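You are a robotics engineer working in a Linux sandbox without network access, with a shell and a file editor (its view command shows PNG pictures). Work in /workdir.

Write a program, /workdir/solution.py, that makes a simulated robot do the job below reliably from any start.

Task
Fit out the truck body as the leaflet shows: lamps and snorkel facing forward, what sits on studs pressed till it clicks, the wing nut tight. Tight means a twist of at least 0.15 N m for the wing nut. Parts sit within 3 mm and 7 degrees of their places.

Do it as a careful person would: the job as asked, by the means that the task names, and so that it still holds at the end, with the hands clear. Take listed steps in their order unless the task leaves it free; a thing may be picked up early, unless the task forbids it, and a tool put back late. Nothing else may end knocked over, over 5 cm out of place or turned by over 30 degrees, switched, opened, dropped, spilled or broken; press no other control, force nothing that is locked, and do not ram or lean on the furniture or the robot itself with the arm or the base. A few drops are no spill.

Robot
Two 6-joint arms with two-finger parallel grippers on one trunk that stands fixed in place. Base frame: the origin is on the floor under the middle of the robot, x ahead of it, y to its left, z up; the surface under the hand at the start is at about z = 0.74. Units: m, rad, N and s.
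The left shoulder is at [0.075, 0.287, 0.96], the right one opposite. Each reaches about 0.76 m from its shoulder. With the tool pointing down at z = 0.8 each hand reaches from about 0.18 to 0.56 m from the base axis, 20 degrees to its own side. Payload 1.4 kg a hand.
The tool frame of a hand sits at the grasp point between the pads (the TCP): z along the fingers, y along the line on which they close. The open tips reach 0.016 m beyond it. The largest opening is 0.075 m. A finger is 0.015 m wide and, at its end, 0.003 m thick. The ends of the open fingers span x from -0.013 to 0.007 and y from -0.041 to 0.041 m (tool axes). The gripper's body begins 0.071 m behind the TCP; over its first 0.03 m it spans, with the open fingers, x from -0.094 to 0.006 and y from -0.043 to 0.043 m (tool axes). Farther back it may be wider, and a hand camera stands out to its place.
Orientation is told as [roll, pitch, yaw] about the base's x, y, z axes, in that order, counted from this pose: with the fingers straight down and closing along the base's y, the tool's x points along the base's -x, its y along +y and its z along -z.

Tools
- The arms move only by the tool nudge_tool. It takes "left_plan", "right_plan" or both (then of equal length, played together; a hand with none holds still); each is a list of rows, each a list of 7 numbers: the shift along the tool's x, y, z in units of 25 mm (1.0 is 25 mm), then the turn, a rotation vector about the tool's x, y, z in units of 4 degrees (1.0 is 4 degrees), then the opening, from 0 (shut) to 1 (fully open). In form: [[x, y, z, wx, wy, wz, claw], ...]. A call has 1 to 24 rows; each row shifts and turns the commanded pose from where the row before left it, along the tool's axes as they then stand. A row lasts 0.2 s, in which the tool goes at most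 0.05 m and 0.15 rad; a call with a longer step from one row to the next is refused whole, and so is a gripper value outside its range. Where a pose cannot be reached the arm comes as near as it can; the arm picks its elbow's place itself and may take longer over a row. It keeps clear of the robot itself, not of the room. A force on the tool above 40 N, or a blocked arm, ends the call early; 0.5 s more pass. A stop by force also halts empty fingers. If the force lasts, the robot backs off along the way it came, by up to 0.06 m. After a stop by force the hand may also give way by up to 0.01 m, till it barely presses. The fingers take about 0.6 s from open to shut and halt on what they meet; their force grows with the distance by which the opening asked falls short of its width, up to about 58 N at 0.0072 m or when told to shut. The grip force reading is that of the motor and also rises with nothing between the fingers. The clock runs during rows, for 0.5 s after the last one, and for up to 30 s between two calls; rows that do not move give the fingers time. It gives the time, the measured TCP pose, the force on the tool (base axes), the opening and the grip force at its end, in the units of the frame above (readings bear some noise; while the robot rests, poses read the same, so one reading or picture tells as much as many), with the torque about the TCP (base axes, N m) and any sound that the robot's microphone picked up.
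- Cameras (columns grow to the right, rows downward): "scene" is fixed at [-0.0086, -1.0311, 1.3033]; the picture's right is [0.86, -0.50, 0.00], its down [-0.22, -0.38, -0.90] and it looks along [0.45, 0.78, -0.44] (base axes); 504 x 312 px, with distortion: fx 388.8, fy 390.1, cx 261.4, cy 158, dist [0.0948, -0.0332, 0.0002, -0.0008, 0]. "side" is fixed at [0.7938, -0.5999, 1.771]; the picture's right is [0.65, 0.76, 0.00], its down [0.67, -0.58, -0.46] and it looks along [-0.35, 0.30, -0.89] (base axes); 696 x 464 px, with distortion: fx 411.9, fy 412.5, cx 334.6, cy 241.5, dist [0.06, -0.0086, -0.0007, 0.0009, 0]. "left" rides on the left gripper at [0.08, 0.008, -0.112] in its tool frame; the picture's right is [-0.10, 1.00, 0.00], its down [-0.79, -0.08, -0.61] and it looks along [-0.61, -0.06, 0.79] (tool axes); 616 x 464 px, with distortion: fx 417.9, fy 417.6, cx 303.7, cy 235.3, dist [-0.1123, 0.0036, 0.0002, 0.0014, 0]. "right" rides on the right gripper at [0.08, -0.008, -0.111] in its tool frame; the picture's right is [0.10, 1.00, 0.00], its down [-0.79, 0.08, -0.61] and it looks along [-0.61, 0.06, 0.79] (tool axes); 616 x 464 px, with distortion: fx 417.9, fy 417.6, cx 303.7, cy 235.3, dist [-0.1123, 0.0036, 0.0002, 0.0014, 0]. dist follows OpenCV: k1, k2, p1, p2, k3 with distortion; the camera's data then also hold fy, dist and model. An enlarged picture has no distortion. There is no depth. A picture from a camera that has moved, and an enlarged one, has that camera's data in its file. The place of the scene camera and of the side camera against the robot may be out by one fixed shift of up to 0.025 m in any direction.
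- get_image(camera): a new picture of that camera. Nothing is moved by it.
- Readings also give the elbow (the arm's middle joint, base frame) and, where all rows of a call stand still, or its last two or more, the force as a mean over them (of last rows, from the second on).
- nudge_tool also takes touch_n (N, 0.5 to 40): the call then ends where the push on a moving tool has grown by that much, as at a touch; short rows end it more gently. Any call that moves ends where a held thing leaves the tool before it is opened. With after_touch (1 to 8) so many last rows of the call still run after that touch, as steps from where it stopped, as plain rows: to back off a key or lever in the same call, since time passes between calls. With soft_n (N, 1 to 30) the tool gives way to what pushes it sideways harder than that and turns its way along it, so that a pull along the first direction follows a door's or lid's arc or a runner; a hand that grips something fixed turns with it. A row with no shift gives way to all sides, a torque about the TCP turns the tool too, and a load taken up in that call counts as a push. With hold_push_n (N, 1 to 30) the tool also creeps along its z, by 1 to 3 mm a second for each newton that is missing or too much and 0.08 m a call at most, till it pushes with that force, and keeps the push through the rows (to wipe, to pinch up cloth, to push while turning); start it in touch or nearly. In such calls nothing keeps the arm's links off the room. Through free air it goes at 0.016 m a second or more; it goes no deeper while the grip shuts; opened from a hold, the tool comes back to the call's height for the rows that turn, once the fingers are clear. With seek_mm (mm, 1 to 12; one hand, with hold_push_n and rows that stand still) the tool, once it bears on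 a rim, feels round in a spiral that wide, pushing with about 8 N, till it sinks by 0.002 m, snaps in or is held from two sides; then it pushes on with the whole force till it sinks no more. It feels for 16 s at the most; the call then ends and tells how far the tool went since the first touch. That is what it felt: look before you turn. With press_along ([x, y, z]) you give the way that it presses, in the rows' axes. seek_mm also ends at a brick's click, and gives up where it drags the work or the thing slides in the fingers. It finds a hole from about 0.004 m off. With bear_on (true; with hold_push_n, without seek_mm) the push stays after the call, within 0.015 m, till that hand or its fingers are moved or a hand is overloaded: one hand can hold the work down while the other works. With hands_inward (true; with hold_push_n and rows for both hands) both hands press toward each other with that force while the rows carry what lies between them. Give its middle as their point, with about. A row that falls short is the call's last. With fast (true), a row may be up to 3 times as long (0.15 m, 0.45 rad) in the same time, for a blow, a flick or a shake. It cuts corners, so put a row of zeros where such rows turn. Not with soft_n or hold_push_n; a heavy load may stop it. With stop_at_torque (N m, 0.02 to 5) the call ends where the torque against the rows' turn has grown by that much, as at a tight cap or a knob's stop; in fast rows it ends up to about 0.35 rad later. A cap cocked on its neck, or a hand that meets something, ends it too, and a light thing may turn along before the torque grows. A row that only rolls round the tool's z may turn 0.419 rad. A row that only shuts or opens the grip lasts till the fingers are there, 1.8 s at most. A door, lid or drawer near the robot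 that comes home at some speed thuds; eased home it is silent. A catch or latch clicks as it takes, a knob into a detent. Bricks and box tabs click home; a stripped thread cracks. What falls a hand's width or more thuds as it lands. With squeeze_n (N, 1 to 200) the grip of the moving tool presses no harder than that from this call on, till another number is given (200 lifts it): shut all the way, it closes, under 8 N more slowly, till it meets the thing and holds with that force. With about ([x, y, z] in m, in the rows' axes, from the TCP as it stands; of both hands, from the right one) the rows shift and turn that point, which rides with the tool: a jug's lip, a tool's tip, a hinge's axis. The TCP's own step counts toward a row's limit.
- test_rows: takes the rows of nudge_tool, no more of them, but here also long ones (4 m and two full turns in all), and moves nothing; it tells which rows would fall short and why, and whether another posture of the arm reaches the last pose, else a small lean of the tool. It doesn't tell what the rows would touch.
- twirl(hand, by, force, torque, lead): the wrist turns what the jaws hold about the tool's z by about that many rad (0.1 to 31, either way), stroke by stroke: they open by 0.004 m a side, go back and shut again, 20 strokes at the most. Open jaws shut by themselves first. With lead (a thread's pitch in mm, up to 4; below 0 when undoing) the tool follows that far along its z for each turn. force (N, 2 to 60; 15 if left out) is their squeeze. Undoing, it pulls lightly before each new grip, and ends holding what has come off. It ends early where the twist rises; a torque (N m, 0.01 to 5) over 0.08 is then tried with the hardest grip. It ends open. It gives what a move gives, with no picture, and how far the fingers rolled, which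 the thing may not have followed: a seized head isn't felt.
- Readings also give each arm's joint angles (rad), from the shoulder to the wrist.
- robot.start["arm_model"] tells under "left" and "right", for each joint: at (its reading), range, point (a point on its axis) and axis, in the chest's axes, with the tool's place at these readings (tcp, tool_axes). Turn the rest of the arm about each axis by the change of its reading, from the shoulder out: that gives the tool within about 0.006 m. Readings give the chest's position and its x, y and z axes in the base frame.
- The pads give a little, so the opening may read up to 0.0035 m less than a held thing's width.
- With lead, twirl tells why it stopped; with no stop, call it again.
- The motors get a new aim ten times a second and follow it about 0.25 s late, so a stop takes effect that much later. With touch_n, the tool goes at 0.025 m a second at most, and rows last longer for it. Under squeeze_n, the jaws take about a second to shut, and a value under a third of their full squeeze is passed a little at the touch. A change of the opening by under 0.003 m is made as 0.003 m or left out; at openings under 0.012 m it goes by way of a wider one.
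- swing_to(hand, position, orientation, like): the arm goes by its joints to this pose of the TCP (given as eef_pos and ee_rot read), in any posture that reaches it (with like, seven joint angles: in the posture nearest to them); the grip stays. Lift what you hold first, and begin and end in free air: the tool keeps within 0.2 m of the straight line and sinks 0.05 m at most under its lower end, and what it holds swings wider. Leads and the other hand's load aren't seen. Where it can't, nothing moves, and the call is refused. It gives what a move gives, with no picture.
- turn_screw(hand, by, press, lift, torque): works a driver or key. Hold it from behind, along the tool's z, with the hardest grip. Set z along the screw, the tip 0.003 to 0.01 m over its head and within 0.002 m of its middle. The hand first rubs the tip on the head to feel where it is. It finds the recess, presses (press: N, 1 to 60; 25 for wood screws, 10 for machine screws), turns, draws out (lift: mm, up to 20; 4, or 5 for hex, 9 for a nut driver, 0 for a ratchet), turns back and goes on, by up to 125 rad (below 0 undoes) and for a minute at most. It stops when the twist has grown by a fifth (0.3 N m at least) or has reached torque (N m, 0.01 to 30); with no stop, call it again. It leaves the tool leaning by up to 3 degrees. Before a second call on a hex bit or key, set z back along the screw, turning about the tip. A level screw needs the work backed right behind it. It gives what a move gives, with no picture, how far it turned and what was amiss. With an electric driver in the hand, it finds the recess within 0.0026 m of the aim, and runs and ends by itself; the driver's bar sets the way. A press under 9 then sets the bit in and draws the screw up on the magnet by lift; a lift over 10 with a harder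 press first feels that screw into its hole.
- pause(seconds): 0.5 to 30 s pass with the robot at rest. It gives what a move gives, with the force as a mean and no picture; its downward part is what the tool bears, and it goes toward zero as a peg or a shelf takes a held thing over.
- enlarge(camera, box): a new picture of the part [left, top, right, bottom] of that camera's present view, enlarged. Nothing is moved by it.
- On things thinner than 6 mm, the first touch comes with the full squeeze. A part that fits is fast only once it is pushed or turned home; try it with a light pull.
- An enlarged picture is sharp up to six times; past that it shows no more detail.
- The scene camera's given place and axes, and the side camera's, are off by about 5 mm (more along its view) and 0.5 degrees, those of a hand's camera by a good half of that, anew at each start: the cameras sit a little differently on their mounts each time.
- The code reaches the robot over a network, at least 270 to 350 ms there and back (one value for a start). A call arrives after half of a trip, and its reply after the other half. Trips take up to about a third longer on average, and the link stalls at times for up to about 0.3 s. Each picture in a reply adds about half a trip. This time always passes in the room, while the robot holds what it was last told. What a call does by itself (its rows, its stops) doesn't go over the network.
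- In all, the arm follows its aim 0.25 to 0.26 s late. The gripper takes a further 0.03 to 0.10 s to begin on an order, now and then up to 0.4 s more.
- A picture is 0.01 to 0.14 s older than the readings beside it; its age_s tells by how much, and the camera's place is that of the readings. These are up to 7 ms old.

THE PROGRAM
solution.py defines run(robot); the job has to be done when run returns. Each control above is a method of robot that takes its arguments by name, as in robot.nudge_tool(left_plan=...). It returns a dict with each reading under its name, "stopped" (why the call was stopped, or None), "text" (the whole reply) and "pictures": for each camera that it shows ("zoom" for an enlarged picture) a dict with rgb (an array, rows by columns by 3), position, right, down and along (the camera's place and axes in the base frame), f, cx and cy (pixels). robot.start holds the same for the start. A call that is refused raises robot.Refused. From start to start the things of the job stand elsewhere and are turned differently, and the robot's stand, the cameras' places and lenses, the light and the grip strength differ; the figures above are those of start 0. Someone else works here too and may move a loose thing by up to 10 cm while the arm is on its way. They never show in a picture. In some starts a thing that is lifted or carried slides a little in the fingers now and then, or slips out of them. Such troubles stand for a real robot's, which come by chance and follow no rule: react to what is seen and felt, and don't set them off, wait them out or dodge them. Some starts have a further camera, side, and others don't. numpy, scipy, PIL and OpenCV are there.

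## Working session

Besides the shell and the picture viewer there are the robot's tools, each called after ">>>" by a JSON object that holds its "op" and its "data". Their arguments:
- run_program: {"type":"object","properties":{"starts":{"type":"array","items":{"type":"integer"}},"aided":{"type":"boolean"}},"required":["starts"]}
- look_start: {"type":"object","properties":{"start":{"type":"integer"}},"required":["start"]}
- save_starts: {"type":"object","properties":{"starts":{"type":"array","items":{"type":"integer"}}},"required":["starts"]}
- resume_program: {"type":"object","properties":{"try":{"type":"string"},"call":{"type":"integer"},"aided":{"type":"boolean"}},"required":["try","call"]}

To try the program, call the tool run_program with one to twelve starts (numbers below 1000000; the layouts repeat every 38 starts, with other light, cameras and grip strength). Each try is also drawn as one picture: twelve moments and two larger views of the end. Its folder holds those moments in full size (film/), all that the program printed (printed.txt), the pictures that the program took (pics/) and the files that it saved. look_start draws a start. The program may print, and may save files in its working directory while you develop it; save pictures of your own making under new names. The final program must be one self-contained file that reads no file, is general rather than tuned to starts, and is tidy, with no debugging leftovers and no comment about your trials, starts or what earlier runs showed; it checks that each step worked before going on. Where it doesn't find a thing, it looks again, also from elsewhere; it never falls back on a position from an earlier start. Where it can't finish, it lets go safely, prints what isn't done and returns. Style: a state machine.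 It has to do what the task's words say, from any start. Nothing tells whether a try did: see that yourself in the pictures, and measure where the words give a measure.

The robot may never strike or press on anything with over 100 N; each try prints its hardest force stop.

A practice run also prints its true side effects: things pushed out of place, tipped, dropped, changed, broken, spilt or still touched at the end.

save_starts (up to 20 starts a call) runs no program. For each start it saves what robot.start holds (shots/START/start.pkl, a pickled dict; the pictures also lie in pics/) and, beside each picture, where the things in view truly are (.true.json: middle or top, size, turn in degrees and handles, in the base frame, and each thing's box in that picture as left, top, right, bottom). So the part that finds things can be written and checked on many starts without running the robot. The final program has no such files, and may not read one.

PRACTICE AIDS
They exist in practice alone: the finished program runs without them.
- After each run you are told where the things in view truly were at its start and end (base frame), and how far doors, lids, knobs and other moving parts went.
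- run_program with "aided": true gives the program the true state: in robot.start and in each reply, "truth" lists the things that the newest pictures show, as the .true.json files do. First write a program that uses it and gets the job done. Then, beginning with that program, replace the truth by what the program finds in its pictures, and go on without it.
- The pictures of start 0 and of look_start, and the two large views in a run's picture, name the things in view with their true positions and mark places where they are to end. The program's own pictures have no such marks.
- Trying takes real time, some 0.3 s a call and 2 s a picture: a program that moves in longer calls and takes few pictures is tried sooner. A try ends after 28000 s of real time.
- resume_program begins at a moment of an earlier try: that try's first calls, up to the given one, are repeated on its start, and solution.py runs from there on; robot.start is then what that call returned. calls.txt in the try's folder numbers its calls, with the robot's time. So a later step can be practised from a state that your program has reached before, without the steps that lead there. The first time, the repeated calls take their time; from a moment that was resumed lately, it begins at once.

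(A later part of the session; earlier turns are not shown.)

```bash
cd /workdir && cat src/d_arm.py src/e_parts.py
```

```text
# ---------------------------------------------------------------- the arms (all functions take stacks of postures or poses)

HANDS = ('left', 'right')
SHOULDERS = {'left': np.array([0.06, 0.3, 0.96]), 'right': np.array([0.06, -0.3, 0.96])}
OFFSET, UPPER_ARM, FOREARM, BEND, WRIST = 0.02, 0.264, 0.25224, 0.2402, 0.074
TOOL = np.array([0.0442, 0, 0.166])
DOWN = np.diag([-1.0, 1, -1])
LOWEST = np.array([-1.9, -1.536, 0.5, -1.536, 0.035, -2.059])
HIGHEST = np.array([1.9, 2.059, 3.054, 1.536, 3.107, 2.059])
STIFFNESS = np.array([80.0, 80, 80, 10, 10, 10])
OPEN = 0.075


def turns(axis, angles):
    matrices = np.zeros(np.shape(angles) + (3, 3))
    a, b = (axis + 1) % 3, (axis + 2) % 3
    matrices[..., axis, axis] = 1
    matrices[..., a, a] = matrices[..., b, b] = np.cos(angles)
    matrices[..., b, a], matrices[..., a, b] = np.sin(angles), -np.sin(angles)
    return matrices


def poses(rotations, positions):
    matrices = np.zeros(np.broadcast_shapes(np.shape(rotations)[:-2], np.shape(positions)[:-1]) + (4, 4))
    matrices[..., :3, :3], matrices[..., :3, 3], matrices[..., 3, 3] = rotations, positions, 1
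    return matrices


def chain(hand, q):
    """A point on each joint's axis, the axes, and the tool's pose."""
    base = turns(2, q[..., 0])
    links = [base @ turns(1, angle) for angle in (q[..., 1], q[..., 1] + q[..., 2] - BEND, q[..., 1:4].sum(-1))]
    points = [SHOULDERS[hand] + OFFSET * base[..., 0]]
    for link, length in zip(links, (UPPER_ARM, FOREARM, WRIST)):
        points.append(points[-1] + length * link[..., 2])
    tool = links[2] @ turns(0, q[..., 4] - np.pi / 2) @ turns(2, q[..., 5])
    points = [points[0] - OFFSET * base[..., 0]] + points + points[-1:]
    axes = [base[..., 2], base[..., 1], base[..., 1], base[..., 1], links[2][..., 0], tool[..., 2]]
    return np.stack(points, -2), np.stack(axes, -2), poses(tool, points[-1] + tool @ TOOL)


def forward(hand, q):
    return chain(hand, np.asarray(q, float))[2]


def jacobian(hand, q):
    """The tool's step in its own axes for a turn of each joint."""
    points, axes, tool = chain(hand, q)
    return np.hstack([np.cross(axes, tool[:3, 3] - points) @ tool[:3, :3], axes @ tool[:3, :3]]).T


def backward(hand, tool):
    """The posture for a tool pose, and how far its joints are from their limits (below 0: out of reach)."""
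    wrist = tool[..., :3, 3] - tool[..., :3, :3] @ TOOL - SHOULDERS[hand]
    swivel = np.arctan2(wrist[..., 1], wrist[..., 0])
    local = turns(2, -swivel) @ tool[..., :3, :3]
    sway = np.arccos(local[..., 1, 2].clip(-1, 1))
    pitch = (np.arctan2(local[..., 0, 2], local[..., 2, 2]) + 1) % (2 * np.pi) - 1
    roll = np.arctan2(local[..., 1, 0], local[..., 1, 1])
    out = np.hypot(wrist[..., 0], wrist[..., 1]) - OFFSET - WRIST * np.sin(pitch)
    up = wrist[..., 2] - WRIST * np.cos(pitch)
    cosine = (out ** 2 + up ** 2 - UPPER_ARM ** 2 - FOREARM ** 2) / (2 * UPPER_ARM * FOREARM)
    elbow = np.arccos(cosine.clip(-1, 1))
    lean = np.arctan2(out, up) - np.arctan2(FOREARM * np.sin(elbow), UPPER_ARM + FOREARM * np.cos(elbow))
    q = np.stack([swivel, lean, elbow + BEND, pitch - lean - elbow - BEND, sway, roll], -1)
    return q, slack(q)


def slack(q):
    return np.minimum(q - LOWEST, HIGHEST - q).min(-1)


def read_pose(reply, hand):
    return pose(Rotation.from_euler('xyz', reply[hand + '_ee_rot']).as_matrix() @ DOWN, reply[hand + '_eef_pos'])


def read_posture(reply, hand):
    """The joints' coarse readings (the left arm counts three the other way round), refined by the pose that is read."""
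    q = np.delete(reply[hand + '_joint angles'], 2)
    q = q if hand == 'right' else q * (-1, 1, 1, 1, -1, -1) + (0, 0, 0, 0, np.pi, 0)
    weights = np.repeat((7, 1), 3)
    slopes, miss = weights[:, None] * jacobian(hand, q), weights * step_of(inv(forward(hand, q)) @ read_pose(reply, hand))
    return q + np.linalg.solve(slopes.T @ slopes + np.eye(6), slopes.T @ miss)


# ---------------------------------------------------------------- keeping clear

def finger_balls():
    """Points all over the finger on the tool's +y side."""
    ribs = np.array([(16, -6.2, 2.9, 2.4), (-8, -25, 6.6, 5.2), (-32, -41, 16, 9), (-59, -66, 25, 15), (-61, -94, 26, 16)]).T
    heights = np.array([16, 12, 8, 3, -2, -8, -16, -24, -32, -41, -50, -59, -60, -61, -74])
    backs, thick, thin = (np.interp(-heights, -ribs[0], row) for row in ribs[1:])
    return MM * np.array([(5.8 + share * (back - 5.8), outer * (a + share * (b - a)), z, 0)
                          for z, back, a, b in zip(heights, backs, thick, thin) for share in (0, 0.5, 1) for outer in (0, 1)])


FINGER_BALLS = finger_balls()
PALM_BALLS = MM * np.array([(x, y, -82, 13) for x in (-83, -64, -44, -24, -5) for y in (-36, -12, 12, 36)] +
                           [(-44, 0, z, 32) for z in (-110, -135, -165)] + [(-85, y, -108, 22) for y in (-14, 14)] +
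                           [(87, 0, -121, 24), (58, 0, -131, 14), (34, 0, -128, 14), (10, 0, -120, 16)])


def hand_balls(opening):
    fingers = FINGER_BALLS + (0, opening / 2, 0, 0)
    return np.vstack([fingers, fingers * (1, -1, 1, 1), PALM_BALLS])


def link_balls(hand, q):
    """Balls along the arm from the middle of the upper arm to the wrist."""
    points, axes, _ = chain(hand, q)
    spots = [points[..., k, :] + share * (points[..., k + 1, :] - points[..., k, :])
             for k, shares in ((1, (0.6, 0.8, 1)), (2, (0.2, 0.4, 0.6, 0.8, 1)), (3, (0.5, 1))) for share in shares]
    spots = np.stack(spots + [points[..., 4, :] - 0.035 * axes[..., 4, :]], -2)
    return np.concatenate([spots, np.full(spots.shape[:-1] + (1,), 0.042)], -1)


def placed(tools, balls):
    """Sets of balls that ride on poses."""
    spots = balls[..., :3] @ np.swapaxes(tools[..., :3, :3], -1, -2) + tools[..., None, :3, 3]
    return np.concatenate([spots, np.broadcast_to(balls[..., 3:], spots.shape[:-1] + (1,))], -1)


class Solid(Shape):
    """A shape with a table of distances from its surface, and with points that stand for that surface."""

    def __init__(self, pieces):
        super().__init__(pieces)
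        self.step = step = np.clip(self.radius / 100, 0.7 * MM, 2 * MM if len(pieces) > 9 else 6 * MM)
        self.origin = self.corners.min(0) - 5 * step
        size = np.ceil((self.corners.max(0) - self.origin) / step).astype(int) + 6
        near = np.full(size, np.inf, np.float32)
        for hull in self.hulls:
            low, high = (((end - self.origin) / step).astype(int) for end in (hull.corners.min(0), hull.corners.max(0)))
            cell = tuple(slice(a - 3, b + 5) for a, b in zip(low, high))
            x, y, z = (self.origin[k] + step * index.astype(np.float32) for k, index in enumerate(np.ogrid[cell]))
            near[cell] = np.minimum(near[cell], functools.reduce(np.maximum, (a * x + b * y + d + c * z for a, b, c, d in hull.planes)))
        far = step * ndimage.distance_transform_edt(near > step / 2)
        self.field = np.where(far > 2 * step, far, np.minimum(near, far + step / 2)).astype(np.float32)
        cloud = np.vstack([self.corners, self.origin + step * np.argwhere(np.abs(near) < step / 2)[::7]])
        cloud = cloud[self.distance(cloud) > -step]
        chosen, spread = [], norm(cloud - self.middle, axis=1)
        for _ in range(int(np.clip(self.radius / MM * 1.5, 50, 300))):
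            chosen.append(cloud[spread.argmax()])
            spread = np.minimum(spread, norm(cloud - chosen[-1], axis=1))
        self.balls = np.c_[chosen, np.zeros(len(chosen))]

    def distance(self, points):
        index = (points - self.origin) / self.step
        inside = index.clip(0, np.array(self.field.shape) - 1)
        beyond = self.step * norm(index - inside, axis=1)
        value = ndimage.map_coordinates(self.field, inside.T, order=1)
        return np.where(beyond > 0, np.hypot(value, beyond), value)


def clearance(balls, obstacles, floor=TABLE_Z, enough=0.04):
    """For each set of balls, its least distance from the table and from a list of (solid, pose)."""
    least = np.minimum(balls[..., 2] - balls[..., 3] - floor, enough)
    spots, radii, least = balls[..., :3].reshape(-1, 3), balls[..., 3].ravel(), least.ravel()
    for solid, place in obstacles:
        corners = carry(place, solid.corners)
        reach = enough + radii.max(initial=0)
        low, high = corners.min(0) - reach, corners.max(0) + reach
        near = np.flatnonzero((spots[:, 2] < high[2]) & (spots[:, 1] > low[1]) & (spots[:, 1] < high[1]))
        near = near[(spots[near, 0] > low[0]) & (spots[near, 0] < high[0])]
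        if len(near):
            least[near] = np.minimum(least[near], solid.distance(carry(inv(place), spots[near])) - radii[near])
    return least.reshape(balls.shape[:-1]).min(-1)


# ---------------------------------------------------------------- the parts: how each can be held, and where it belongs

@dataclasses.dataclass(eq=False)
class Pinch:
    """Where the fingers can close on a thing (mm, in its own axes)."""
    point: tuple
    axis: np.ndarray
    width: float
    depths: tuple   # how far the fingertips may reach past the point
    cost: float = 0.0


@dataclasses.dataclass(eq=False)
class Grasp:
    pinch: Pinch
    tool: np.ndarray
    cost: float = 0.0
    rough: bool = False  # the pads do not lie flat on the thing, which may turn between them

    @property
    def width(self):
        return self.pinch.width * MM

    def sweep(self, wider, sway=0.025):
        """Balls for the space that the hand needs to get there, with its fingers so much wider than the thing and swaying about their tips."""
        balls = hand_balls(min(self.width + wider, OPEN))
        leading = (balls[:, 2] > 0.01) | (balls[:, 3] > 0.02)
        balls[:, 3] += sway * np.hypot(balls[:, 0], balls[:, 2] - 0.016)
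        return placed(self.tool, np.vstack([balls] + [balls[leading] - (0, 0, back, 0) for back in (0.006, 0.012, 0.02, 0.03, 0.04)]))


class Grasps(list):
    """Grasps with their poses, the spaces they need and their costs as arrays."""

    def __init__(self, grasps):
        super().__init__(grasps)
        self.tools, self.costs = np.array([grasp.tool for grasp in self]), np.array([grasp.cost for grasp in self])
        self.sweeps = np.array([grasp.sweep(6 * MM) for grasp in self], np.float32)


def spins(count):
    return poses(turns(2, np.arange(count) * 2 * np.pi / count), np.zeros(3))


UPRIGHT = np.eye(3)


@dataclasses.dataclass(eq=False)
class Kind:
    """What is known of a kind of thing beforehand. Lengths are in mm, in the thing's own axes."""
    pieces: object
    pinches: tuple = ()
    folds: int = 1            # it is the same again after this part of a turn about its z
    pegs: tuple = ((0, 0),)   # where studs, or the walls of a holder, first meet it
    entry: float = 6          # how high over its seat they do so
    crown: tuple = None       # where a fingertip can press it home, if it clicks
    rests: tuple = (UPRIGHT,)  # how it usually lies on the table
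    wobble: float = 0.3       # and by how many degrees it may lean from that
    topples: float = 0        # from how many degrees about its y it falls back upright when let go
    ends: tuple = ()          # more points at which it can be got hold of

    def solid(self):
        return Solid(self.pieces())

    def feet(self, place):
        """Where its pegs are at a pose."""
        return carry(place, MM * np.array([(x, y, 0) for x, y in self.pegs]))

    def twins(self):
        return spins(self.folds)

    def lies(self):
        """Every way in which it can come to rest, also after a fall."""
        found, corners = list(self.rests), self.solid.corners - self.solid.balls[:, :3].mean(0)
        ups = -ConvexHull(corners).equations[:, :3]
        tipped = turns(2, np.arange(8) * np.pi / 4) @ rot_x(10 * DEG) @ Z
        for up in ups[(ups @ corners.T).min(1).argsort()[::-1]]:
            lie = rot_of(unit(np.cross(up, Z) + 1e-9 * X) * np.arccos(np.clip(up[2], -1, 1)))
            steady = (tipped @ lie @ corners.T).min(1).max() < (corners @ up).min() + 0.1 * MM
            if steady and (self.twins[:, :3, :3] @ up @ np.array(found)[:, 2].T).max() < np.cos(25 * DEG):
                found.append(lie)
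        return found

    def grasps(self):
        """Every way to hold the thing that keeps the hand off the rest of it."""
        found = []
        for pinch in self.pinches:
            start = unit(np.cross(pinch.axis, X if abs(pinch.axis[0]) < 0.01 else Z if abs(pinch.axis[2]) < 0.01 else Y))
            for angle, side, depth in itertools.product(np.arange(-180, 180, 7.5) * DEG, SIDES, pinch.depths):
                along, across = rot_of(pinch.axis * angle) @ start, side * pinch.axis
                tool = pose(np.c_[np.cross(across, along), across, along], MM * (pinch.point + along * (depth - 16)))
                found.append(Grasp(pinch, tool, pinch.cost + 1 - depth / max(pinch.depths)))
        return self.fitting(found)

    def fitting(self, grasps):
        free = clearance(np.array([grasp.sweep(5 * MM, 0) for grasp in grasps], np.float32), [(self.solid, np.eye(4))], -1) > 0.3 * MM
        return Grasps(grasp for grasp, good in zip(grasps, free) if good)

    def rough_grasps(self, place, feasible):
        """Ways to get hold of the thing at a pose from any side, among the tool poses that pass a test."""
        ways = np.radians(list(itertools.product(range(0, 360, 15), (0, 12, -12, 24, -24), range(-56, 57, 8))))
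        rotations = place[:3, :3].T @ turns(2, ways[:, 0]) @ turns(0, ways[:, 1]) @ turns(1, ways[:, 2]) @ DOWN
        points = np.unique(np.vstack([carry(twin, [pinch.point for pinch in self.pinches] + list(self.ends)) for twin in self.twins]).round(), axis=0)
        tools = np.array([poses(rotations, MM * (point + rotations[..., 2] * (depth - 16))) for point in points for depth in (6, 2)]).reshape(-1, 4, 4)
        tools = tools[feasible(place @ tools)]
        across = np.arange(-34, 35)
        pad = MM * np.array([(x, y, z, 0) for y in across for x in (-5, 0, 5) for z in (6, 11, 15)])
        depths = self.solid.distance(placed(tools, pad)[..., :3].reshape(-1, 3)).reshape(len(tools), len(across), 9)
        found = []
        for tool, free in zip(tools, depths.min(2) > 0):
            low, high = across[free & (across <= 0)].max(initial=-99), across[free & (across >= 0)].min(initial=99)
            if 4 < high - low < 64:
                point = carry(tool, MM * np.array([0, (low + high) / 2, 12]))
                pinch, slant = Pinch(point / MM, tool[:3, 1], high - low - 1, ()), abs(place[2, :3] @ tool[:3, 1])
                found.append(Grasp(pinch, tool @ shift(MM * Y * (low + high) / 2), 2 * slant + norm(point - self.solid.middle) / 0.05, True))
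        return self.fitting(found) if found else []

    def pokes(self):
        """Ways to set the shut fingertips on its crown."""
        shut = Pinch(self.crown, Y, -6, ())
        leans = [rot_z(way) @ rot_y(tilt) @ rot_z(-way) for tilt in np.arange(0, 41, 10) * DEG for way in np.arange(8 if tilt else 1) * np.pi / 4]
        tools = (poses(np.array(leans), MM * np.array(self.crown))[:, None] @ spins(8) @ pose(DOWN, (0, 0, 0.016))).reshape(-1, 4, 4)
        return Grasps(Grasp(shut, shift(Z * ((self.crown[2] + 1.5) * MM - placed(tool, FINGER_BALLS)[:, 2].min())) @ tool) for tool in tools)


def can_kind(paint):
    pinches = Pinch((0, 0, 31), Y, 33.5, (8, 5)), Pinch((0, 0, 33), X, 15.4, (8, 5)), Pinch((0, 0, 20), Y, 33.5, (5, 2), 0.7)
    return Kind(lambda: can(paint), pinches, 2, ((0, 17), (0, -17)), 14)


def round_pinches(point, axis, about, angles, width, depths, cost=0.0):
    """Pinches on something round, whose axes are turned about it by some degrees."""
    return [Pinch(point, rot_of(about * angle * DEG) @ axis, width, depths, cost + abs(angle) / 60) for angle in angles]


KINDS = {
    'leaflet': Kind(leaflet), 'stand': Kind(stand), 'berth': Kind(lambda: [(slab(486, 194, 0, 150), 'tan', 'none')]),
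    'truck': Kind(truck, [Pinch((x, side * 92.4, 80), Y, 5, (13, 10, 7), (-x - 100) / 50) for x in (-105, -125) for side in SIDES] +
                  [Pinch((-228.9, y, 80), X, 5, (13, 10), 4) for y in (-60, 0, 60)]),
    'pallet': Kind(pallet, [Pinch((side * 16, 0, 9), X, 7, (3.5, 2)) for side in SIDES], 2),
    'rack': Kind(rack, [pinch for x in (-25, 0, 22) for side in SIDES for pinch in
                        round_pinches((x, side * 76.8, 29.3), Y, X, (0, 25, -25, 45, -45), 5.6, (12, 7), abs(x) / 40)],
                 pegs=((31.6, 48), (31.6, -48), (-52.7, 58), (-52.7, -58)), crown=(-10, 0, 11.3)),
    'lamp': Kind(lamp, round_pinches((2.5, 0, 18.6), Y, X, (0, 15, -15, 30, -30), 20, (7, 5, 3)) +
                 [Pinch((0, 0, 18.6), X, 14, (7, 4), 0.2), Pinch((2, 0, 14.3), Z, 28.6, (6, 3), 1)],
                 crown=(3, 0, 28.6), rests=(rot_y(-90 * DEG), UPRIGHT)),
    'board': Kind(board, [Pinch((0, 0, 5), Y, 28, (4, 3))], 2, ((29, 0), (-29, 0)), crown=(0, 0, 7.6), ends=((25, 0, 5),)),
    'case': Kind(case, [Pinch((0, 0, 21), Y, 35, (10, 6)), Pinch((0, 0, 21), X, 57, (10, 6))], 2, ((16, 0), (-16, 0)), crown=(0, 0, 28)),
    'snorkel': Kind(snorkel, [Pinch((0, 0, z), rot_z(a * DEG) @ X, 11.4, (7, 4, 2), cost) for z, cost in ((22, 0), (42, 0.2)) for a in (0, 45, 90, 135)] +
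                    [Pinch((0, 0, 63), Y, 10.4, (10, 6), 0.2)], crown=(2, 0, 70.2), rests=(rot_x(93 * DEG), rot_x(-93 * DEG), UPRIGHT), wobble=1, ends=((0, 0, 6),)),
    'winch': Kind(winch, [Pinch((0, 0, 18), Y, 46, (9, 5, 3)), Pinch((0, 0, 17), X, 18, (7, 5), 0.3), Pinch((0, 0, 13), Z, 26, (7, 4), 0.7)],
                  2, ((0, 14), (0, -14)), crown=(0, 0, 26), rests=(rot_y(93 * DEG), UPRIGHT), wobble=1, topples=10),
    'bull bar': Kind(bull_bar, round_pinches((0, 0, 72.1), X, Y, (0, 20, -20), 8, (10, 6)) + [Pinch((0, 0, 40.5), Z, 5, (5, 3), 0.5)] +
                     [Pinch((0, side * 62, z), Y, 8, (6, 4, 2), 1) for side in SIDES for z in (19, 27, 52)],
                     2, ((0, 62), (0, -62)), crown=(0, 0, 76.1), rests=(rot_y(96 * DEG), UPRIGHT)),
    'water can': can_kind('blue'), 'fuel can': can_kind('red'),
    'cooler': Kind(cooler, [Pinch((0, 0, 28), Y, 50.5, (10, 6)), Pinch((0, 0, 28), X, 35, (10, 6))], 2, ((0, 14), (0, -14)), crown=(0, 0, 36.3)),
    'extinguisher': Kind(extinguisher, [Pinch((0, 0, 28), Y, 13.6, (8, 5, 2))], 12, entry=14),
    'tyre': Kind(tyre, [Pinch((0, 0, 28), Y, 16, (6, 4), 0.3), Pinch((0, 35, 26), Y, 23, (7, 4))], 12, entry=42),
    'nut': Kind(wing_nut, [Pinch((0, 0, 13), Y, 31.6, (6, 4, 2), 0.3), Pinch((0, 0, 6), X, 13.6, (3.5, 2))], 2, entry=9, rests=(rot_y(95 * DEG), UPRIGHT), wobble=8, topples=14, ends=((0, 0, 6),)),
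}

STAND = (KINDS['stand'].solid, np.eye(4))
Step = collections.namedtuple('Step', 'name base at')  # a kind, what it goes on, and where (mm)

JOB = [Step('rack', 'truck', (-7.9, 0, 148.1)),
       *[Step('lamp', 'rack', (59.4, y, 11.3)) for y in (57, 19, -19, -57)],
       *[Step('board', 'rack', (-10.5, y, 11.3)) for y in (47, -47)],
       Step('case', 'rack', (-10.4, 0, 11.3)), Step('snorkel', 'truck', (96.4, -79.9, 85.8)),
       Step('winch', 'truck', (226.9, 0, 34.5)), Step('bull bar', 'truck', (226.9, 0, 34.5)),
       Step('water can', 'truck', (-186.3, -52, 62.3)), Step('fuel can', 'truck', (-208.3, -52, 62.3)),
       Step('cooler', 'truck', (-112.7, -50, 62.3)), Step('extinguisher', 'truck', (-157.4, -51.9, 62.3)),
       Step('tyre', 'truck', (-156.6, 38.1, 62.3)), Step('nut', 'truck', (-156.6, 38.1, 95.3))]


def seats_of(step):
    """The poses on its base at which a step's part is in its place."""
    return shift(np.multiply(step.at, MM)) @ KINDS[step.name].twins


def seats_on_truck(step):
    return (seats_of(JOB[0]) if step.base == 'rack' else np.eye(4)) @ seats_of(step)


def built(place, steps):
    """The solids and poses of a truck at a pose that has the parts of some steps on it."""
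    return [(KINDS['truck'].solid, place)] + [(KINDS[step.name].solid, place @ seats_on_truck(step)[0]) for step in steps]
```

```bash
cd /workdir && cat src/f_world.py src/g_motion.py
```

```text
# ---------------------------------------------------------------- what is where: one Kalman filter over arms, cameras and things

PALM = Shape(palm())
FINGERS = [Shape([(corners * (1, side, 1), paint, edges) for corners, paint, edges in finger()]) for side in SIDES]


def spread_of(position, angle):
    """A covariance from standard deviations in mm and degrees."""
    return np.diag(np.r_[np.broadcast_to(position, 3) * MM, np.broadcast_to(angle, 3) * DEG] ** 2)


def spread_about(place, point, position, angle):
    """The same for turns about a point and along the world's axes, told in the axes of a pose."""
    change = adjoint(inv(place) @ shift(point))
    return change @ spread_of(position, angle) @ change.T


def resting(solid, rotation, spot, height=TABLE_Z):
    """The pose in which a solid lies on a level top with its middle over a spot."""
    bottom = (rotation[..., 2, :] @ solid.corners.T).min(-1, keepdims=True)
    return poses(rotation, np.concatenate([spot[..., :2] - (rotation @ solid.middle)[..., :2], height - bottom], -1))


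def settled(kind, place, height=TABLE_Z):
    """The nearest pose in which a thing can lie."""
    options = [(rest, place @ twin) for rest in kind.lies for twin in kind.twins]
    rest, turned = max(options, key=lambda option: option[0][2] @ option[1][2, :3])
    turn = turned[:3, :3] @ rest.T
    rotation = rot_z(np.arctan2(turn[1, 0] - turn[0, 1], turn[0, 0] + turn[1, 1])) @ rest @ turned[:3, :3].T @ place[:3, :3]
    return resting(kind.solid, rotation, carry(place, kind.solid.middle), height)


def lying_spread(solid, place, position, yaw, tilt=0.3):
    return spread_about(place, carry(place, solid.middle), (position, position, 0.2), (tilt, tilt, yaw))


class Frame:
    """An uncertain pose that rides on a parent: an arm, another frame, or the world (None)."""

    def __init__(self, world, parent, local, spread):
        self.parent, self.local, self.slots = parent, local, world.claim(self, spread)

    def correct(self, step):
        self.local = self.local @ pose_of(step)

    @property
    def pose(self):
        return self.local if self.parent is None else self.parent.pose @ self.local

    def slopes(self, size):
        slopes = np.zeros((6, size)) if self.parent is None else adjoint(inv(self.local)) @ self.parent.slopes(size)
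        slopes[:, self.slots] += np.eye(6)
        return slopes


class Thing(Frame):
    def __init__(self, world, name, local, spread):
        super().__init__(world, None, local, spread)
        self.name, self.kind, self.solid = name, KINDS[name], KINDS[name].solid
        self.home = local
        world.things.append(self)

    @property
    def middle(self):
        return carry(self.pose, self.solid.middle)

    @property
    def foot(self):
        return self.kind.feet(self.pose).mean(0)

    def misfit(self, seat):
        """How far the worst of its pegs is beside and above its place at a pose, and by what angle it leans."""
        misses = self.kind.feet(self.pose) - self.kind.feet(seat)
        return norm(misses[:, :2], axis=1).max(), misses[:, 2].max(), np.arccos(np.clip(self.pose[2, 2], -1, 1))

    def rides_on(self, frame):
        return self is frame or self.parent is frame or (isinstance(self.parent, Thing) and self.parent.rides_on(frame))


class Camera(Frame):
    def __init__(self, world, name, picture, arm):
        self.name, self.gain, self.lens = name, None, {key: picture[key] for key in ('f', 'cx', 'cy')}
        self.size = np.array(np.shape(picture['rgb'])[1::-1])
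        self.given = camera_pose(picture) if arm is None else inv(arm.read) @ camera_pose(picture)
        super().__init__(world, arm, self.given, spread_of(16, 0.6) if arm is None else spread_of(2.5, 0.3))

    def view(self, picture):
        view = View(picture, self.gain)
        view.camera, self.gain = self, view.gain
        view.offset = inv(self.given if self.parent is None else self.parent.read @ self.given) @ camera_pose(picture)
        return view

    def pixels(self, points):
        return points[..., :2] / np.maximum(points[..., 2:], 1e-3) * self.lens['f'] + (self.lens['cx'], self.lens['cy'])


class Arm:
    """An arm's readings, and how its tool truly lies off them: by joint offsets, play, a tilt, a shift and a wandering rest."""
    DOUBTS = np.r_[0.012, 0.012, 0.02, 0.03, 0.03, 0.03, [0.0015] * 6, [0.004] * 3, [0.018] * 3, [0.0013] * 3, [0.004] * 3]

    def __init__(self, world, hand, reply):
        self.hand, self.errors, self.slots = hand, np.zeros(len(self.DOUBTS)), world.claim(self, np.diag(self.DOUBTS ** 2))
        self.q, self.play = read_posture(reply, hand), np.zeros(6)
        self.aim, self.learnt, self.opening, self.adrift = self.q, np.zeros((2, 6)), OPEN, True
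        self.held, self.hold = None, 0.0
        self.note(reply)

    def note(self, reply):
        """Takes in the readings and tells how far the joints went."""
        self.read, self.width = read_pose(reply, self.hand), reply[self.hand + '_width']
        self.force = np.array(reply.get(self.hand + '_mean force', reply[self.hand + '_ft_force']))
        self.moment = np.array(reply[self.hand + '_moment'])
        before, self.q = self.q, read_posture(reply, self.hand)
        self.play = (self.play + (self.q - before) / 0.002).clip(-1, 1)
        return norm(self.q - before)

    @property
    def emptied(self):
        return self.width < 0.3 * self.hold

    def leads(self, q, ways):
        """How far each joint's aim must lead to move it one way (1, -1) against its friction, or to leave it at ease (0)."""
        reach = UPPER_ARM * np.sin(q[1]) + FOREARM * np.sin(q[1] + q[2] - BEND)
        friction = np.array([0.006, max(0.074 * reach - 0.006, 0.006), 0.013, 0.017, 0.017, 0.012])
        return ways * friction + ((1 + ways) * self.learnt[0] + (1 - ways) * self.learnt[1]) / 2

    def learn(self, wanted, ways):
        self.learnt += 0.35 * np.array([ways > 0, ways < 0]) * (wanted - self.q).clip(-0.015, 0.015)
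        self.learnt = 0.97 * self.learnt.clip(-0.04, 0.04)

    def correct(self, step):
        self.errors = self.errors + step

    def effects(self, q):
        """The tool's pose as read, and the shift and turn (world axes) that each error gives it."""
        points, axes, tool = chain(self.hand, q)
        joints = np.concatenate([np.cross(axes, tool[..., None, :3, 3] - points), axes], -1)
        plain = np.broadcast_to(np.eye(6), joints.shape)
        return tool, np.concatenate([joints, joints * self.play[:, None], plain, plain], -2)

    def tool(self, q):
        tool, effects = self.effects(q)
        return displaced(tool, self.errors @ effects)

    def posture(self, tool):
        """The readings at which the tool truly has this pose, and their distance from the joints' limits."""
        q, margin = backward(self.hand, tool)
        for _ in range(3):
            q, margin = backward(self.hand, displaced(tool, -self.errors @ self.effects(q)[1]))
        return q, margin

    @property
    def pose(self):
        return self.tool(self.q)

    def slopes(self, size):
        slopes = np.zeros((6, size))
        slopes[:, self.slots] = adjoint(pose(self.pose[:3, :3].T)) @ self.effects(self.q)[1].T
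        return slopes

    def balls(self):
        return np.vstack([placed(self.pose, hand_balls(self.width)), link_balls(self.hand, self.q)])


def displaced(tools, steps):
    spins = Rotation.from_rotvec(steps[..., 3:].reshape(-1, 3)).as_matrix().reshape(steps.shape[:-1] + (3, 3))
    return poses(spins @ tools[..., :3, :3], tools[..., :3, 3] + steps[..., :3])


class World:
    def __init__(self, start):
        self.spread, self.owners, self.things, self.lost = np.zeros((0, 0)), [], [], []
        self.arms = {hand: Arm(self, hand, start) for hand in HANDS}
        self.cameras = {name: Camera(self, name, picture, self.arms.get(name)) for name, picture in start['pictures'].items()}
        self.grid, self.under_hands = None, [arm.read[:3, 3] for arm in self.arms.values()]

    def claim(self, owner, spread):
        first = len(self.spread)
        self.spread = block_diag(self.spread, spread)
        self.owners.append(owner)
        return slice(first, len(self.spread))

    def note(self, reply):
        for arm in self.arms.values():
            kept, rest = np.exp(-arm.note(reply) / 0.6), slice(arm.slots.stop - 6, arm.slots.stop)
            arm.errors[-6:] *= kept
            self.spread[rest] *= kept
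            self.spread[:, rest] *= kept
            self.spread[rest, rest] += (1 - kept ** 2) * np.diag(arm.DOUBTS[-6:] ** 2)

    def doubt(self, frame, spread):
        self.spread[frame.slots, frame.slots] += spread

    def put(self, frame, parent, local, spread):
        """Forgets what was known of a frame and places it anew."""
        frame.parent, frame.local = parent, local
        self.spread[frame.slots], self.spread[:, frame.slots] = 0, 0
        self.doubt(frame, spread)

    def relabel(self, thing, twin):
        """Turns a thing's axes to others in which it is the same."""
        change, thing.local = adjoint(inv(twin)), thing.local @ twin
        self.spread[thing.slots] = change @ self.spread[thing.slots]
        self.spread[:, thing.slots] = self.spread[:, thing.slots] @ change.T

    def lay(self, thing, height=TABLE_Z):
        """Takes a thing to have come to rest."""
        place = settled(thing.kind, thing.pose, height)
        self.put(thing, None, place, lying_spread(thing.solid, place, 2.5, 3, thing.kind.wobble))

    def lose(self, thing):
        """Leaves a thing, and what rides on it, out of account till it is found again."""
        self.hand_over(thing, None)
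        self.lost += [one for one in self.things if one.rides_on(thing)]
        self.things = [one for one in self.things if one not in self.lost]

    def admit(self, name, place, spread):
        """A thing that has been found, for the first time or again."""
        known = [thing for thing in self.lost if thing.name == name and thing.parent is None]
        if not known:
            return Thing(self, name, place, spread)
        self.put(known[0], None, place, spread)
        self.things += [one for one in self.lost if one.rides_on(known[0])]
        self.lost = [one for one in self.lost if one not in self.things]
        return known[0]

    def between(self, base, frame):
        """The pose of a frame in another, and its slopes with all that is uncertain."""
        size = len(self.spread)
        if base is None:
            return frame.pose, frame.slopes(size)
        place = inv(base.pose) @ frame.pose
        return place, frame.slopes(size) - adjoint(inv(place)) @ base.slopes(size)

    def spread_between(self, base, frame):
        slopes = self.between(base, frame)[1]
        return slopes @ self.spread @ slopes.T

    def hand_over(self, frame, parent):
        """Lets a frame ride on another parent from now on."""
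        frame.local, slopes = self.between(parent, frame)
        frame.parent = parent
        self.spread[frame.slots] = slopes @ self.spread
        self.spread[:, frame.slots] = self.spread @ slopes.T

    def fuse(self, base, frame, measured, information, pull=np.zeros(6)):
        """Takes in a measurement of a frame's pose in another."""
        total = np.zeros(len(self.spread))
        for _ in range(3):
            place, slopes = self.between(base, frame)
            shared = self.spread @ slopes.T
            gain = shared @ inv(np.eye(6) + information @ slopes @ shared)
            step = gain @ (information @ (slopes @ total - step_of(inv(measured) @ place)) + pull) - total
            total += step
            for owner in self.owners:
                owner.correct(step[owner.slots])
        self.spread -= gain @ information @ shared.T
        self.spread = (self.spread + self.spread.T) / 2

    def obstacles(self, *left_out):
        things = self.things + [thing for thing in self.lost if thing.name == 'truck' or thing.parent is not None]
        solids = [(thing.solid, thing.pose) for thing in things if not any(thing.rides_on(frame) for frame in left_out)]
        return solids + [STAND]

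    def named(self, name):
        return [thing for thing in self.things if thing.name == name]

    # -------- pictures

    def scene(self, eye):
        """The things, then each hand's palm and two fingers, then the robot's stand, as a camera at this pose has them."""
        scene = [(thing.solid, thing.pose) for thing in self.things]
        for arm in self.arms.values():
            tool = arm.pose
            scene += [(PALM, tool)] + [(shape, tool @ shift(side * Y * arm.width / 2)) for shape, side in zip(FINGERS, SIDES)]
        return [(shape, inv(eye) @ place) for shape, place in scene] + [(KINDS['stand'].solid, inv(eye))]

    def expose(self, view):
        """Evens out the camera's exposure by the paints that the view should show."""
        eye = view.camera.pose @ view.offset
        pixels = view.size * (np.indices((24, 24)).reshape(2, -1).T + 0.5) / 24
        rays = view.rays(pixels)
        _, which, _, paint, _ = cast(self.scene(eye), rays)
        spots = on_plane(inv(eye) @ shift(TABLE_Z * Z), rays)[:, :2]
        known = np.where(which < 0, (np.abs(spots - (0.5, -0.1)) < (0.25, 0.55)).all(1), which < len(self.things))
        weights = known / PAINT_SPREADS[paint, 0] ** 2 * np.where(PAINT_TONES[paint, 0] > 5, 1, 0.2)
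        if known.sum() > 40:
            ratios = (np.exp(PAINT_TONES[paint, 0]) - 42) / (view.colours(pixels).sum(1) + 3)
            order = ratios.argsort()
            view.brighten(np.clip(ratios[order[np.searchsorted(weights[order].cumsum(), 0.4 * weights.sum())]], 0.5, 1.5))
            view.factor = ratios[order[np.searchsorted(weights[order].cumsum(), 0.4 * weights.sum())]]  # dev

    def accept(self, view, frame, match, floor, offset=np.eye(4)):
        """Fuses a match in a view, allowing for the faults of the model."""
        soften, change = inv(np.eye(6) + match.information @ floor), adjoint(inv(offset))
        self.fuse(view.camera, frame, view.offset @ match.place @ inv(offset),
                  change.T @ soften @ match.information @ change, change.T @ soften @ match.pull)

    def see_grid(self, view):
        eye, floor = view.camera.pose @ view.offset, spread_of(0.2, 0.03)
        if self.grid is None:
            match = GridMatch(view, inv(eye) @ shift((0.45, 0, TABLE_Z)), spread_of((300, 300, 15), (4, 4, 30)), self.scene(eye))
            if match.quality < 0.5 or match.length < 100:
                return False
            found = eye @ match.place
            self.grid = Frame(self, None, pose(rot_z(vector_of(found[:3, :3])[2]), (*found[:2, 3], TABLE_Z)), spread_of((100, 100, 0), (0, 0, 20)))
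        else:
            spread = self.spread_between(view.camera, self.grid) + spread_of(0.5, 0.1)
            match = GridMatch(view, inv(eye) @ self.grid.pose, spread, self.scene(eye))
            log('   grid', view.camera.name, match.quality, match.length, getattr(match, 'surprise', 0))  # dev
< truncated lines 313-334 >
...w.offset), self.things.index(thing)
        outline = Outline(view, scene, index, 150)
        if len(outline) < 12:
            return None
        middle = outline.points.mean(0)
        flaw = 0.25 * MM / norm(outline.points.std(0))  # by this share the part of it that is in view may differ from its model
        sight = np.r_[middle - inv(scene[index][1])[:3, 3], 0, 0, 0]
        floor = spread_about(np.eye(4), middle, 0.15, np.hypot(0.05, flaw / DEG)) + flaw ** 2 * np.outer(sight, sight)
        spread = self.spread_between(view.camera, thing) + floor
        slopes = outline.slopes(view, scene[index][1])[1]
        wide = np.einsum('ni,ij,nj->n', slopes, spread, slopes).mean() > 2.5 ** 2
        guesses = [None] + ([search(view, scene, index, spread)[0]] if wide else [])
        match = max((Match(view, scene, index, spread, guess) for guess in guesses), key=lambda match: match.quality - 0.005 * match.surprise)
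        log('   see', view.camera.name, thing.name, 'wide' * int(wide), match.quality, match.length / MM, match.surprise, step_of(inv(scene[index][1]) @ match.place) * UNITS)  # dev
        if match.length < min(1.2 * thing.solid.radius, 0.1):
            return None
        if match.quality < least or match.surprise > 30:
            return False
        self.accept(view, thing, match, floor)
        return True


# ---------------------------------------------------------------- moving the soft arms

LEVERS = np.array([0.45, 0.45, 0.4, 0.24, 0.17, 0.08])  # about how far each joint is from the fingertips
SCATTER = spread_of(0.55, 0.1)  # of what the tool makes of a command
SHY_BALLS = np.vstack([hand_balls(0.05)[:-len(PALM_BALLS):5] + (0, 0, 0, 0.008), PALM_BALLS[:-4] + (0, 0, 0, 0.022),
                       PALM_BALLS[-4:] + (0, 0, 0, 0.004)])
SUBSETS = np.array(list(itertools.product((0, 1), repeat=6)))[1:]


class Trouble(Exception):
    """A step did not go as planned."""


class Astray(Trouble):
    def __init__(self, thing):
        super().__init__(f'the {thing.name} is not where it was')
        self.thing = thing


def yardstick(tool, points, weights=np.eye(3), tilt=0.012):
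    """Rows that turn a small step of the tool into the weighted lengths by which it misses at some points."""
    rotation = tool[:3, :3]
    rows = [weights @ np.c_[rotation, -skew(point - tool[:3, 3]) @ rotation] / np.sqrt(len(points)) for point in points]
    return np.vstack(rows + [np.c_[np.zeros((3, 3)), tilt * rotation]])


def shyness(tools):
    """How much further than it insists the robot is from its own body, at some tool poses as read."""
    return clearance(placed(tools, SHY_BALLS), [STAND], 0)


def eased(rows):
    """Shares of a way that starts and ends gently, for a way that would take so many rows at an even pace."""
    count = 2 + int(1.3 * rows)
    return (1 - np.cos(np.pi * np.arange(1, count + 1) / count))[:, None] / 2


class Driver:
    """Carries out motions, keeping the world up to date."""

    def __init__(self, robot, world):
        self.robot, self.world, self.reply, self.clicks = robot, world, robot.start, 0
        self.random = np.random.default_rng(0)

    def call(self, control, **arguments):
        try:
            self.reply = getattr(self.robot, control)(**arguments)
        except self.robot.Refused as refusal:
            raise Trouble(f'{control} was refused: {refusal}')
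        self.world.note(self.reply)
        self.clicks += sum(line.count('snap') + line.count('click') for line in self.reply['text'].splitlines() if line.startswith('heard'))
        trace(self, control, arguments)  # dev
        return self.reply

    def picture(self, camera, around=None, radius=0.0):
        """A view from a camera, enlarged about a point if one is given; None if that point is not in its picture."""
        if around is None:
            view = camera.view(self.robot.get_image(camera=camera.name)['pictures'][camera.name])
        else:
            point = carry(inv(camera.pose), around)
            centre = camera.pixels(point)
            if point[2] < 0.03 or (centre < 0).any() or (centre > camera.size).any():
                return None
            half = camera.size / 2 * np.clip(2 * radius * camera.lens['f'] / point[2] / camera.size[1], 1 / 6, 1)
            centre = centre.clip(half, camera.size - half)
            box = [float(value) for value in (*(centre - half), *(centre + half))]
            view = camera.view(self.robot.enlarge(camera=camera.name, box=box)['pictures']['zoom'])
        self.world.expose(view)
        return view

    def anchor(self, arm):
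        """Gives the arm a known aim again. Only in free air."""
        if arm.adrift:
            arm.aim, arm.adrift = arm.q + arm.leads(arm.q, 0), False
            tool = forward(arm.hand, arm.aim)
            self.call('swing_to', hand=arm.hand, position=tool[:3, 3].tolist(), like=list(self.reply[arm.hand + '_joint angles']),
                      orientation=Rotation.from_matrix(tool[:3, :3] @ DOWN).as_euler('xyz').tolist())

    def play(self, arm, aims, **options):
        """Sends the joints' aims as rows, one for every 0.2 s. False if the arm was stopped on the way."""
        rows = []
        for aim in aims:
            whole = step_of(inv(forward(arm.hand, arm.aim)) @ forward(arm.hand, aim))
            between = forward(arm.hand, np.linspace(arm.aim, aim, 2 + int(max(norm(whole[:3]) / 0.04, norm(whole[3:]) / 0.12))))
            rows += [np.r_[step_of(inv(a) @ b) / np.repeat((0.025, 4 * DEG), 3), arm.opening / OPEN] for a, b in zip(between, between[1:])]
            arm.aim = aim
        for first in range(0, len(rows), 24):
            if self.call('nudge_tool', **{arm.hand + '_plan': np.array(rows[first:first + 24]).tolist()}, **options)['stopped']:
                arm.aim, arm.adrift = arm.q, True
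                return False
        return True

    def bear(self, arm, aims):
        if not self.play(arm, aims):
            raise Trouble(f'the {arm.hand} arm was stopped')

    def grip(self, arm, opening):
        rows = 1 + int(abs(opening - arm.width) / 0.025)
        arm.opening = min(opening, OPEN)
        self.play(arm, [arm.aim] * (rows + 1))

    def move(self, arm, postures, free=True):
        """Goes through closely spaced postures. Each aim leads its joint by the friction, and ends where the joint is at ease."""
        at, ways, aims = arm.q, np.zeros(6), []
        for q in postures:
            at, ways = q, np.where(np.abs(q - at) > 1e-5, np.sign(q - at), ways)
            aims.append(q + arm.leads(q, ways))
        self.bear(arm, aims + [aims[-1], aims[-1], at + arm.leads(at, 0)])
        if free and gap(arm.read, forward(arm.hand, at))[0] > 0.012:
            log('  adrift', (at - arm.q) / MM)  # dev
            arm.adrift = True
        elif free:
            arm.learn(at, ways)

    def follow(self, arm, postures, pace=0.025):
        """Goes through postures, halting at each."""
        path = [arm.q]
        for q in postures:
            step = q - path[-1]
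            path += list(path[-1] + eased(np.abs(step * np.maximum(LEVERS, 0.2)).max() / pace) * step * (np.abs(step) > 0.002))
        self.move(arm, path[1:])

    def glide(self, arm, *tools, pace=0.012, free=True):
        """Takes the tool along straight lines through some poses."""
        path, at = [arm.q], arm.pose
        for tool in tools:
            step = np.r_[tool[:3, 3] - at[:3, 3], vector_of(tool[:3, :3] @ at[:3, :3].T)]
            postures, margins = arm.posture(displaced(at, eased(max(norm(step[:3]), 0.2 * norm(step[3:])) / pace) * step))
            if margins[-1] < -0.03 and free:
                raise Trouble(f'the {arm.hand} arm cannot reach that far')
            postures = postures[:max(1, (margins > -0.03).sum())].clip(LOWEST, HIGHEST)
            path += list(np.where(np.abs(postures - path[-1]).max(0) > 0.002, postures, path[-1]))
            at = tool
        self.move(arm, path[1:], free)

    def trim(self, arm, goal, rows):
        """One small step toward a tool pose, by only those joints that are worth their scatter."""
        wanted, steering = rows @ step_of(inv(arm.pose) @ goal), jacobian(arm.hand, arm.q)
        slopes = rows @ steering
        used, scatter = slopes * SUBSETS[:, None], np.linalg.solve(steering, np.sqrt(SCATTER))
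        normal = np.swapaxes(used, 1, 2) @ used + np.diag((0.07 * norm(slopes, axis=0)) ** 2 + 1e-9)
        steps = np.linalg.solve(normal, (wanted @ used)[..., None])[..., 0]
        strays = 0.7 * ((used @ scatter) ** 2).sum((1, 2)) + 0.3 * ((used * norm(scatter, axis=1)) ** 2).sum((1, 2))
        step, before = steps[(((steps @ slopes.T - wanted) ** 2).sum(1) + 0.3 * strays).argmin()], arm.q
        self.move(arm, [arm.q + step])
        log('    trim', norm(wanted) / MM, (step / MM).round(), ((arm.q - before) / MM).round())  # dev

    def settle(self, arm, goal, rows, within, tries=8):
        """Trims till the tool is near enough to a pose by a yardstick, and tells how near it is."""
        for attempt in range(tries + 1):
            miss = norm(rows @ step_of(inv(arm.pose) @ goal))
            if miss < within * (1 + attempt / tries) or attempt == tries:
                log('  settled', attempt, miss / MM)  # dev
                if miss > within + 5 * MM:
                    arm.adrift = True
                    raise Trouble(f'the {arm.hand} arm does not get where it should')
                return miss
            self.trim(arm, goal, rows)

    def offsets(self, arm, force, point, torque=np.zeros(3)):
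        """How far the joints' aims must lead for the tool to put a force and a torque on something at a point."""
        tool = arm.pose
        wrench = np.r_[force @ tool[:3, :3], (torque + np.cross(point - tool[:3, 3], force)) @ tool[:3, :3]]
        return jacobian(arm.hand, arm.q).T @ wrench / STIFFNESS

    # -------- ways through free air

    def bulk(self, arm):
        """Balls in the tool's axes for the hand and for what it carries."""
        carried = [placed(inv(arm.pose) @ thing.pose, thing.solid.balls) for thing in self.world.things if thing.rides_on(arm)]
        return np.vstack([hand_balls(max(arm.width, arm.opening))] + carried)

    def other(self, arm):
        return next(one for one in self.world.arms.values() if one is not arm)

    def elbow_room(self, arm, postures, balls):
        """The clearance from the other arm in each of a stack of postures."""
        mine = np.concatenate([placed(arm.tool(postures), balls[::5]), link_balls(arm.hand, postures)], 1)
        theirs = self.other(arm).balls()[::-2]
        apart = cdist(mine[..., :3].reshape(-1, 3), theirs[:, :3]) - theirs[:, 3]
        return (apart.min(1).reshape(mine.shape[:2]) - mine[..., 3]).min(1) - 0.03

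    def room(self, arm, postures, balls, obstacles, others=True):
        """The clearance of the tool's balls and of the arm's links in each of a stack of postures."""
        least = np.min([clearance(placed(arm.tool(postures), balls), obstacles), clearance(link_balls(arm.hand, postures), obstacles[:-1]),
                        shyness(forward(arm.hand, postures)) + 0.012], 0)
        return np.minimum(least, self.elbow_room(arm, postures, balls)) if others else least

    def waypoints(self, arm, ends):
        """Postures over and behind two postures, between them, and high over the table."""
        tools, random = forward(arm.hand, ends), self.random
        escapes = np.vstack([shift(up * Z) @ tools @ shift(-back * Z) for up in (0, 0.025, 0.06, 0.11, 0.17) for back in (0, 0.03, 0.07) if up or back])
        tools = np.repeat(tools, 40, 0)
        inward = (SHOULDERS[arm.hand] - tools[:, :3, 3]) * (1, 1, 0)
        tools[:, :3, 3] += random.uniform(0.02, 0.28, (80, 1)) * Z + random.uniform(-0.15, 0.5, (80, 1)) * inward + random.normal(0, 0.02, (80, 3))
        mixed = ends[0] + random.uniform(0, 1, (60, 1)) * (ends[1] - ends[0]) + random.normal((0, -0.35, -0.1, 0, 0, 0), 0.3, (60, 6))
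        high = [(end[0], *bends, *(end[4:] + share * ((np.pi / 2, 0) - end[4:])))
                for end in ends for share in (0, 0.7) for bends in ((-0.2, 1.9, 1.1), (0.2, 1.4, 1.1), (-0.4, 1.9, 0.6))]
        return np.vstack([backward(arm.hand, np.vstack([escapes, tools]))[0], mixed, high]).clip(LOWEST + 0.04, HIGHEST - 0.04)

    def route(self, arm, goal, margin):
        """Postures that lead to a goal posture through free air, or None."""
        def cramped(postures):
            needed = np.minimum(tight, 0.7 * tight) - 0.001 + 6 * margin * cdist(postures * LEVERS, ends * LEVERS)
            return self.room(arm, postures, balls, obstacles) < needed.min(1).clip(None, margin)
        balls, obstacles, ends = self.bulk(arm), self.world.obstacles(arm), np.array([arm.q, goal])
        tight, nodes = self.room(arm, ends, balls, obstacles), self.waypoints(arm, ends)
        nodes = np.vstack([ends, nodes[~cramped(nodes)]])
        spans = cdist(nodes * LEVERS, nodes * LEVERS)
        lengths, checked = spans + 0.06, set()
        for _ in range(100):
            before = dijkstra(lengths, indices=0, return_predecessors=True)[1]
            if before[1] < 0:
                return None
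            way = [1]
            while way[0]:
                way.insert(0, before[way[0]])
            fresh = [pair for pair in zip(way, way[1:]) if pair not in checked]
            if not fresh:
                return nodes[way[1:]]
            a, b = fresh[0]
            checked.add((a, b))
            postures = np.linspace(nodes[a], nodes[b], 8 + int(spans[a, b] / 0.012))
            for away in cdist(postures[cramped(postures)][::10] * LEVERS, nodes * LEVERS):  # legs that pass close by may be blocked too
                lengths += 0.1 * np.exp(-((away + away[:, None]) ** 2 - spans ** 2) / 0.25 ** 2) * np.outer(away > 0.04, away > 0.04)
                lengths[a, b] = lengths[b, a] = np.inf
        return None

    def parking(self, arm):
        return np.array([np.sign(SHOULDERS[arm.hand][1]) * 0.9, -0.2, 1.6, 1.2, np.pi / 2, 0])

    def travel(self, arm, goal):
        """Takes an arm to a posture, with the other one out of its way, the slower the narrower the way is."""
        other = self.other(arm)
        way = self.route(arm, goal, 0.022) if self.elbow_room(arm, goal[None], self.bulk(arm))[0] > 0.035 else None
        if way is None and norm(other.q - self.parking(other)) > 0.2:
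            with contextlib.suppress(Trouble):
                self.thread(other, self.parking(other))
        self.thread(arm, goal, way)

    def thread(self, arm, goal, way=None):
        for margin, pace in ((0.022, 0.03 if arm.held is None else 0.022), (0.011, 0.015), (0.005, 0.01)):
            way = self.route(arm, goal, margin) if way is None else way
            if way is not None:
                self.anchor(arm)
                return self.follow(arm, way, pace)
        raise Trouble(f'no free way for the {arm.hand} arm')
```

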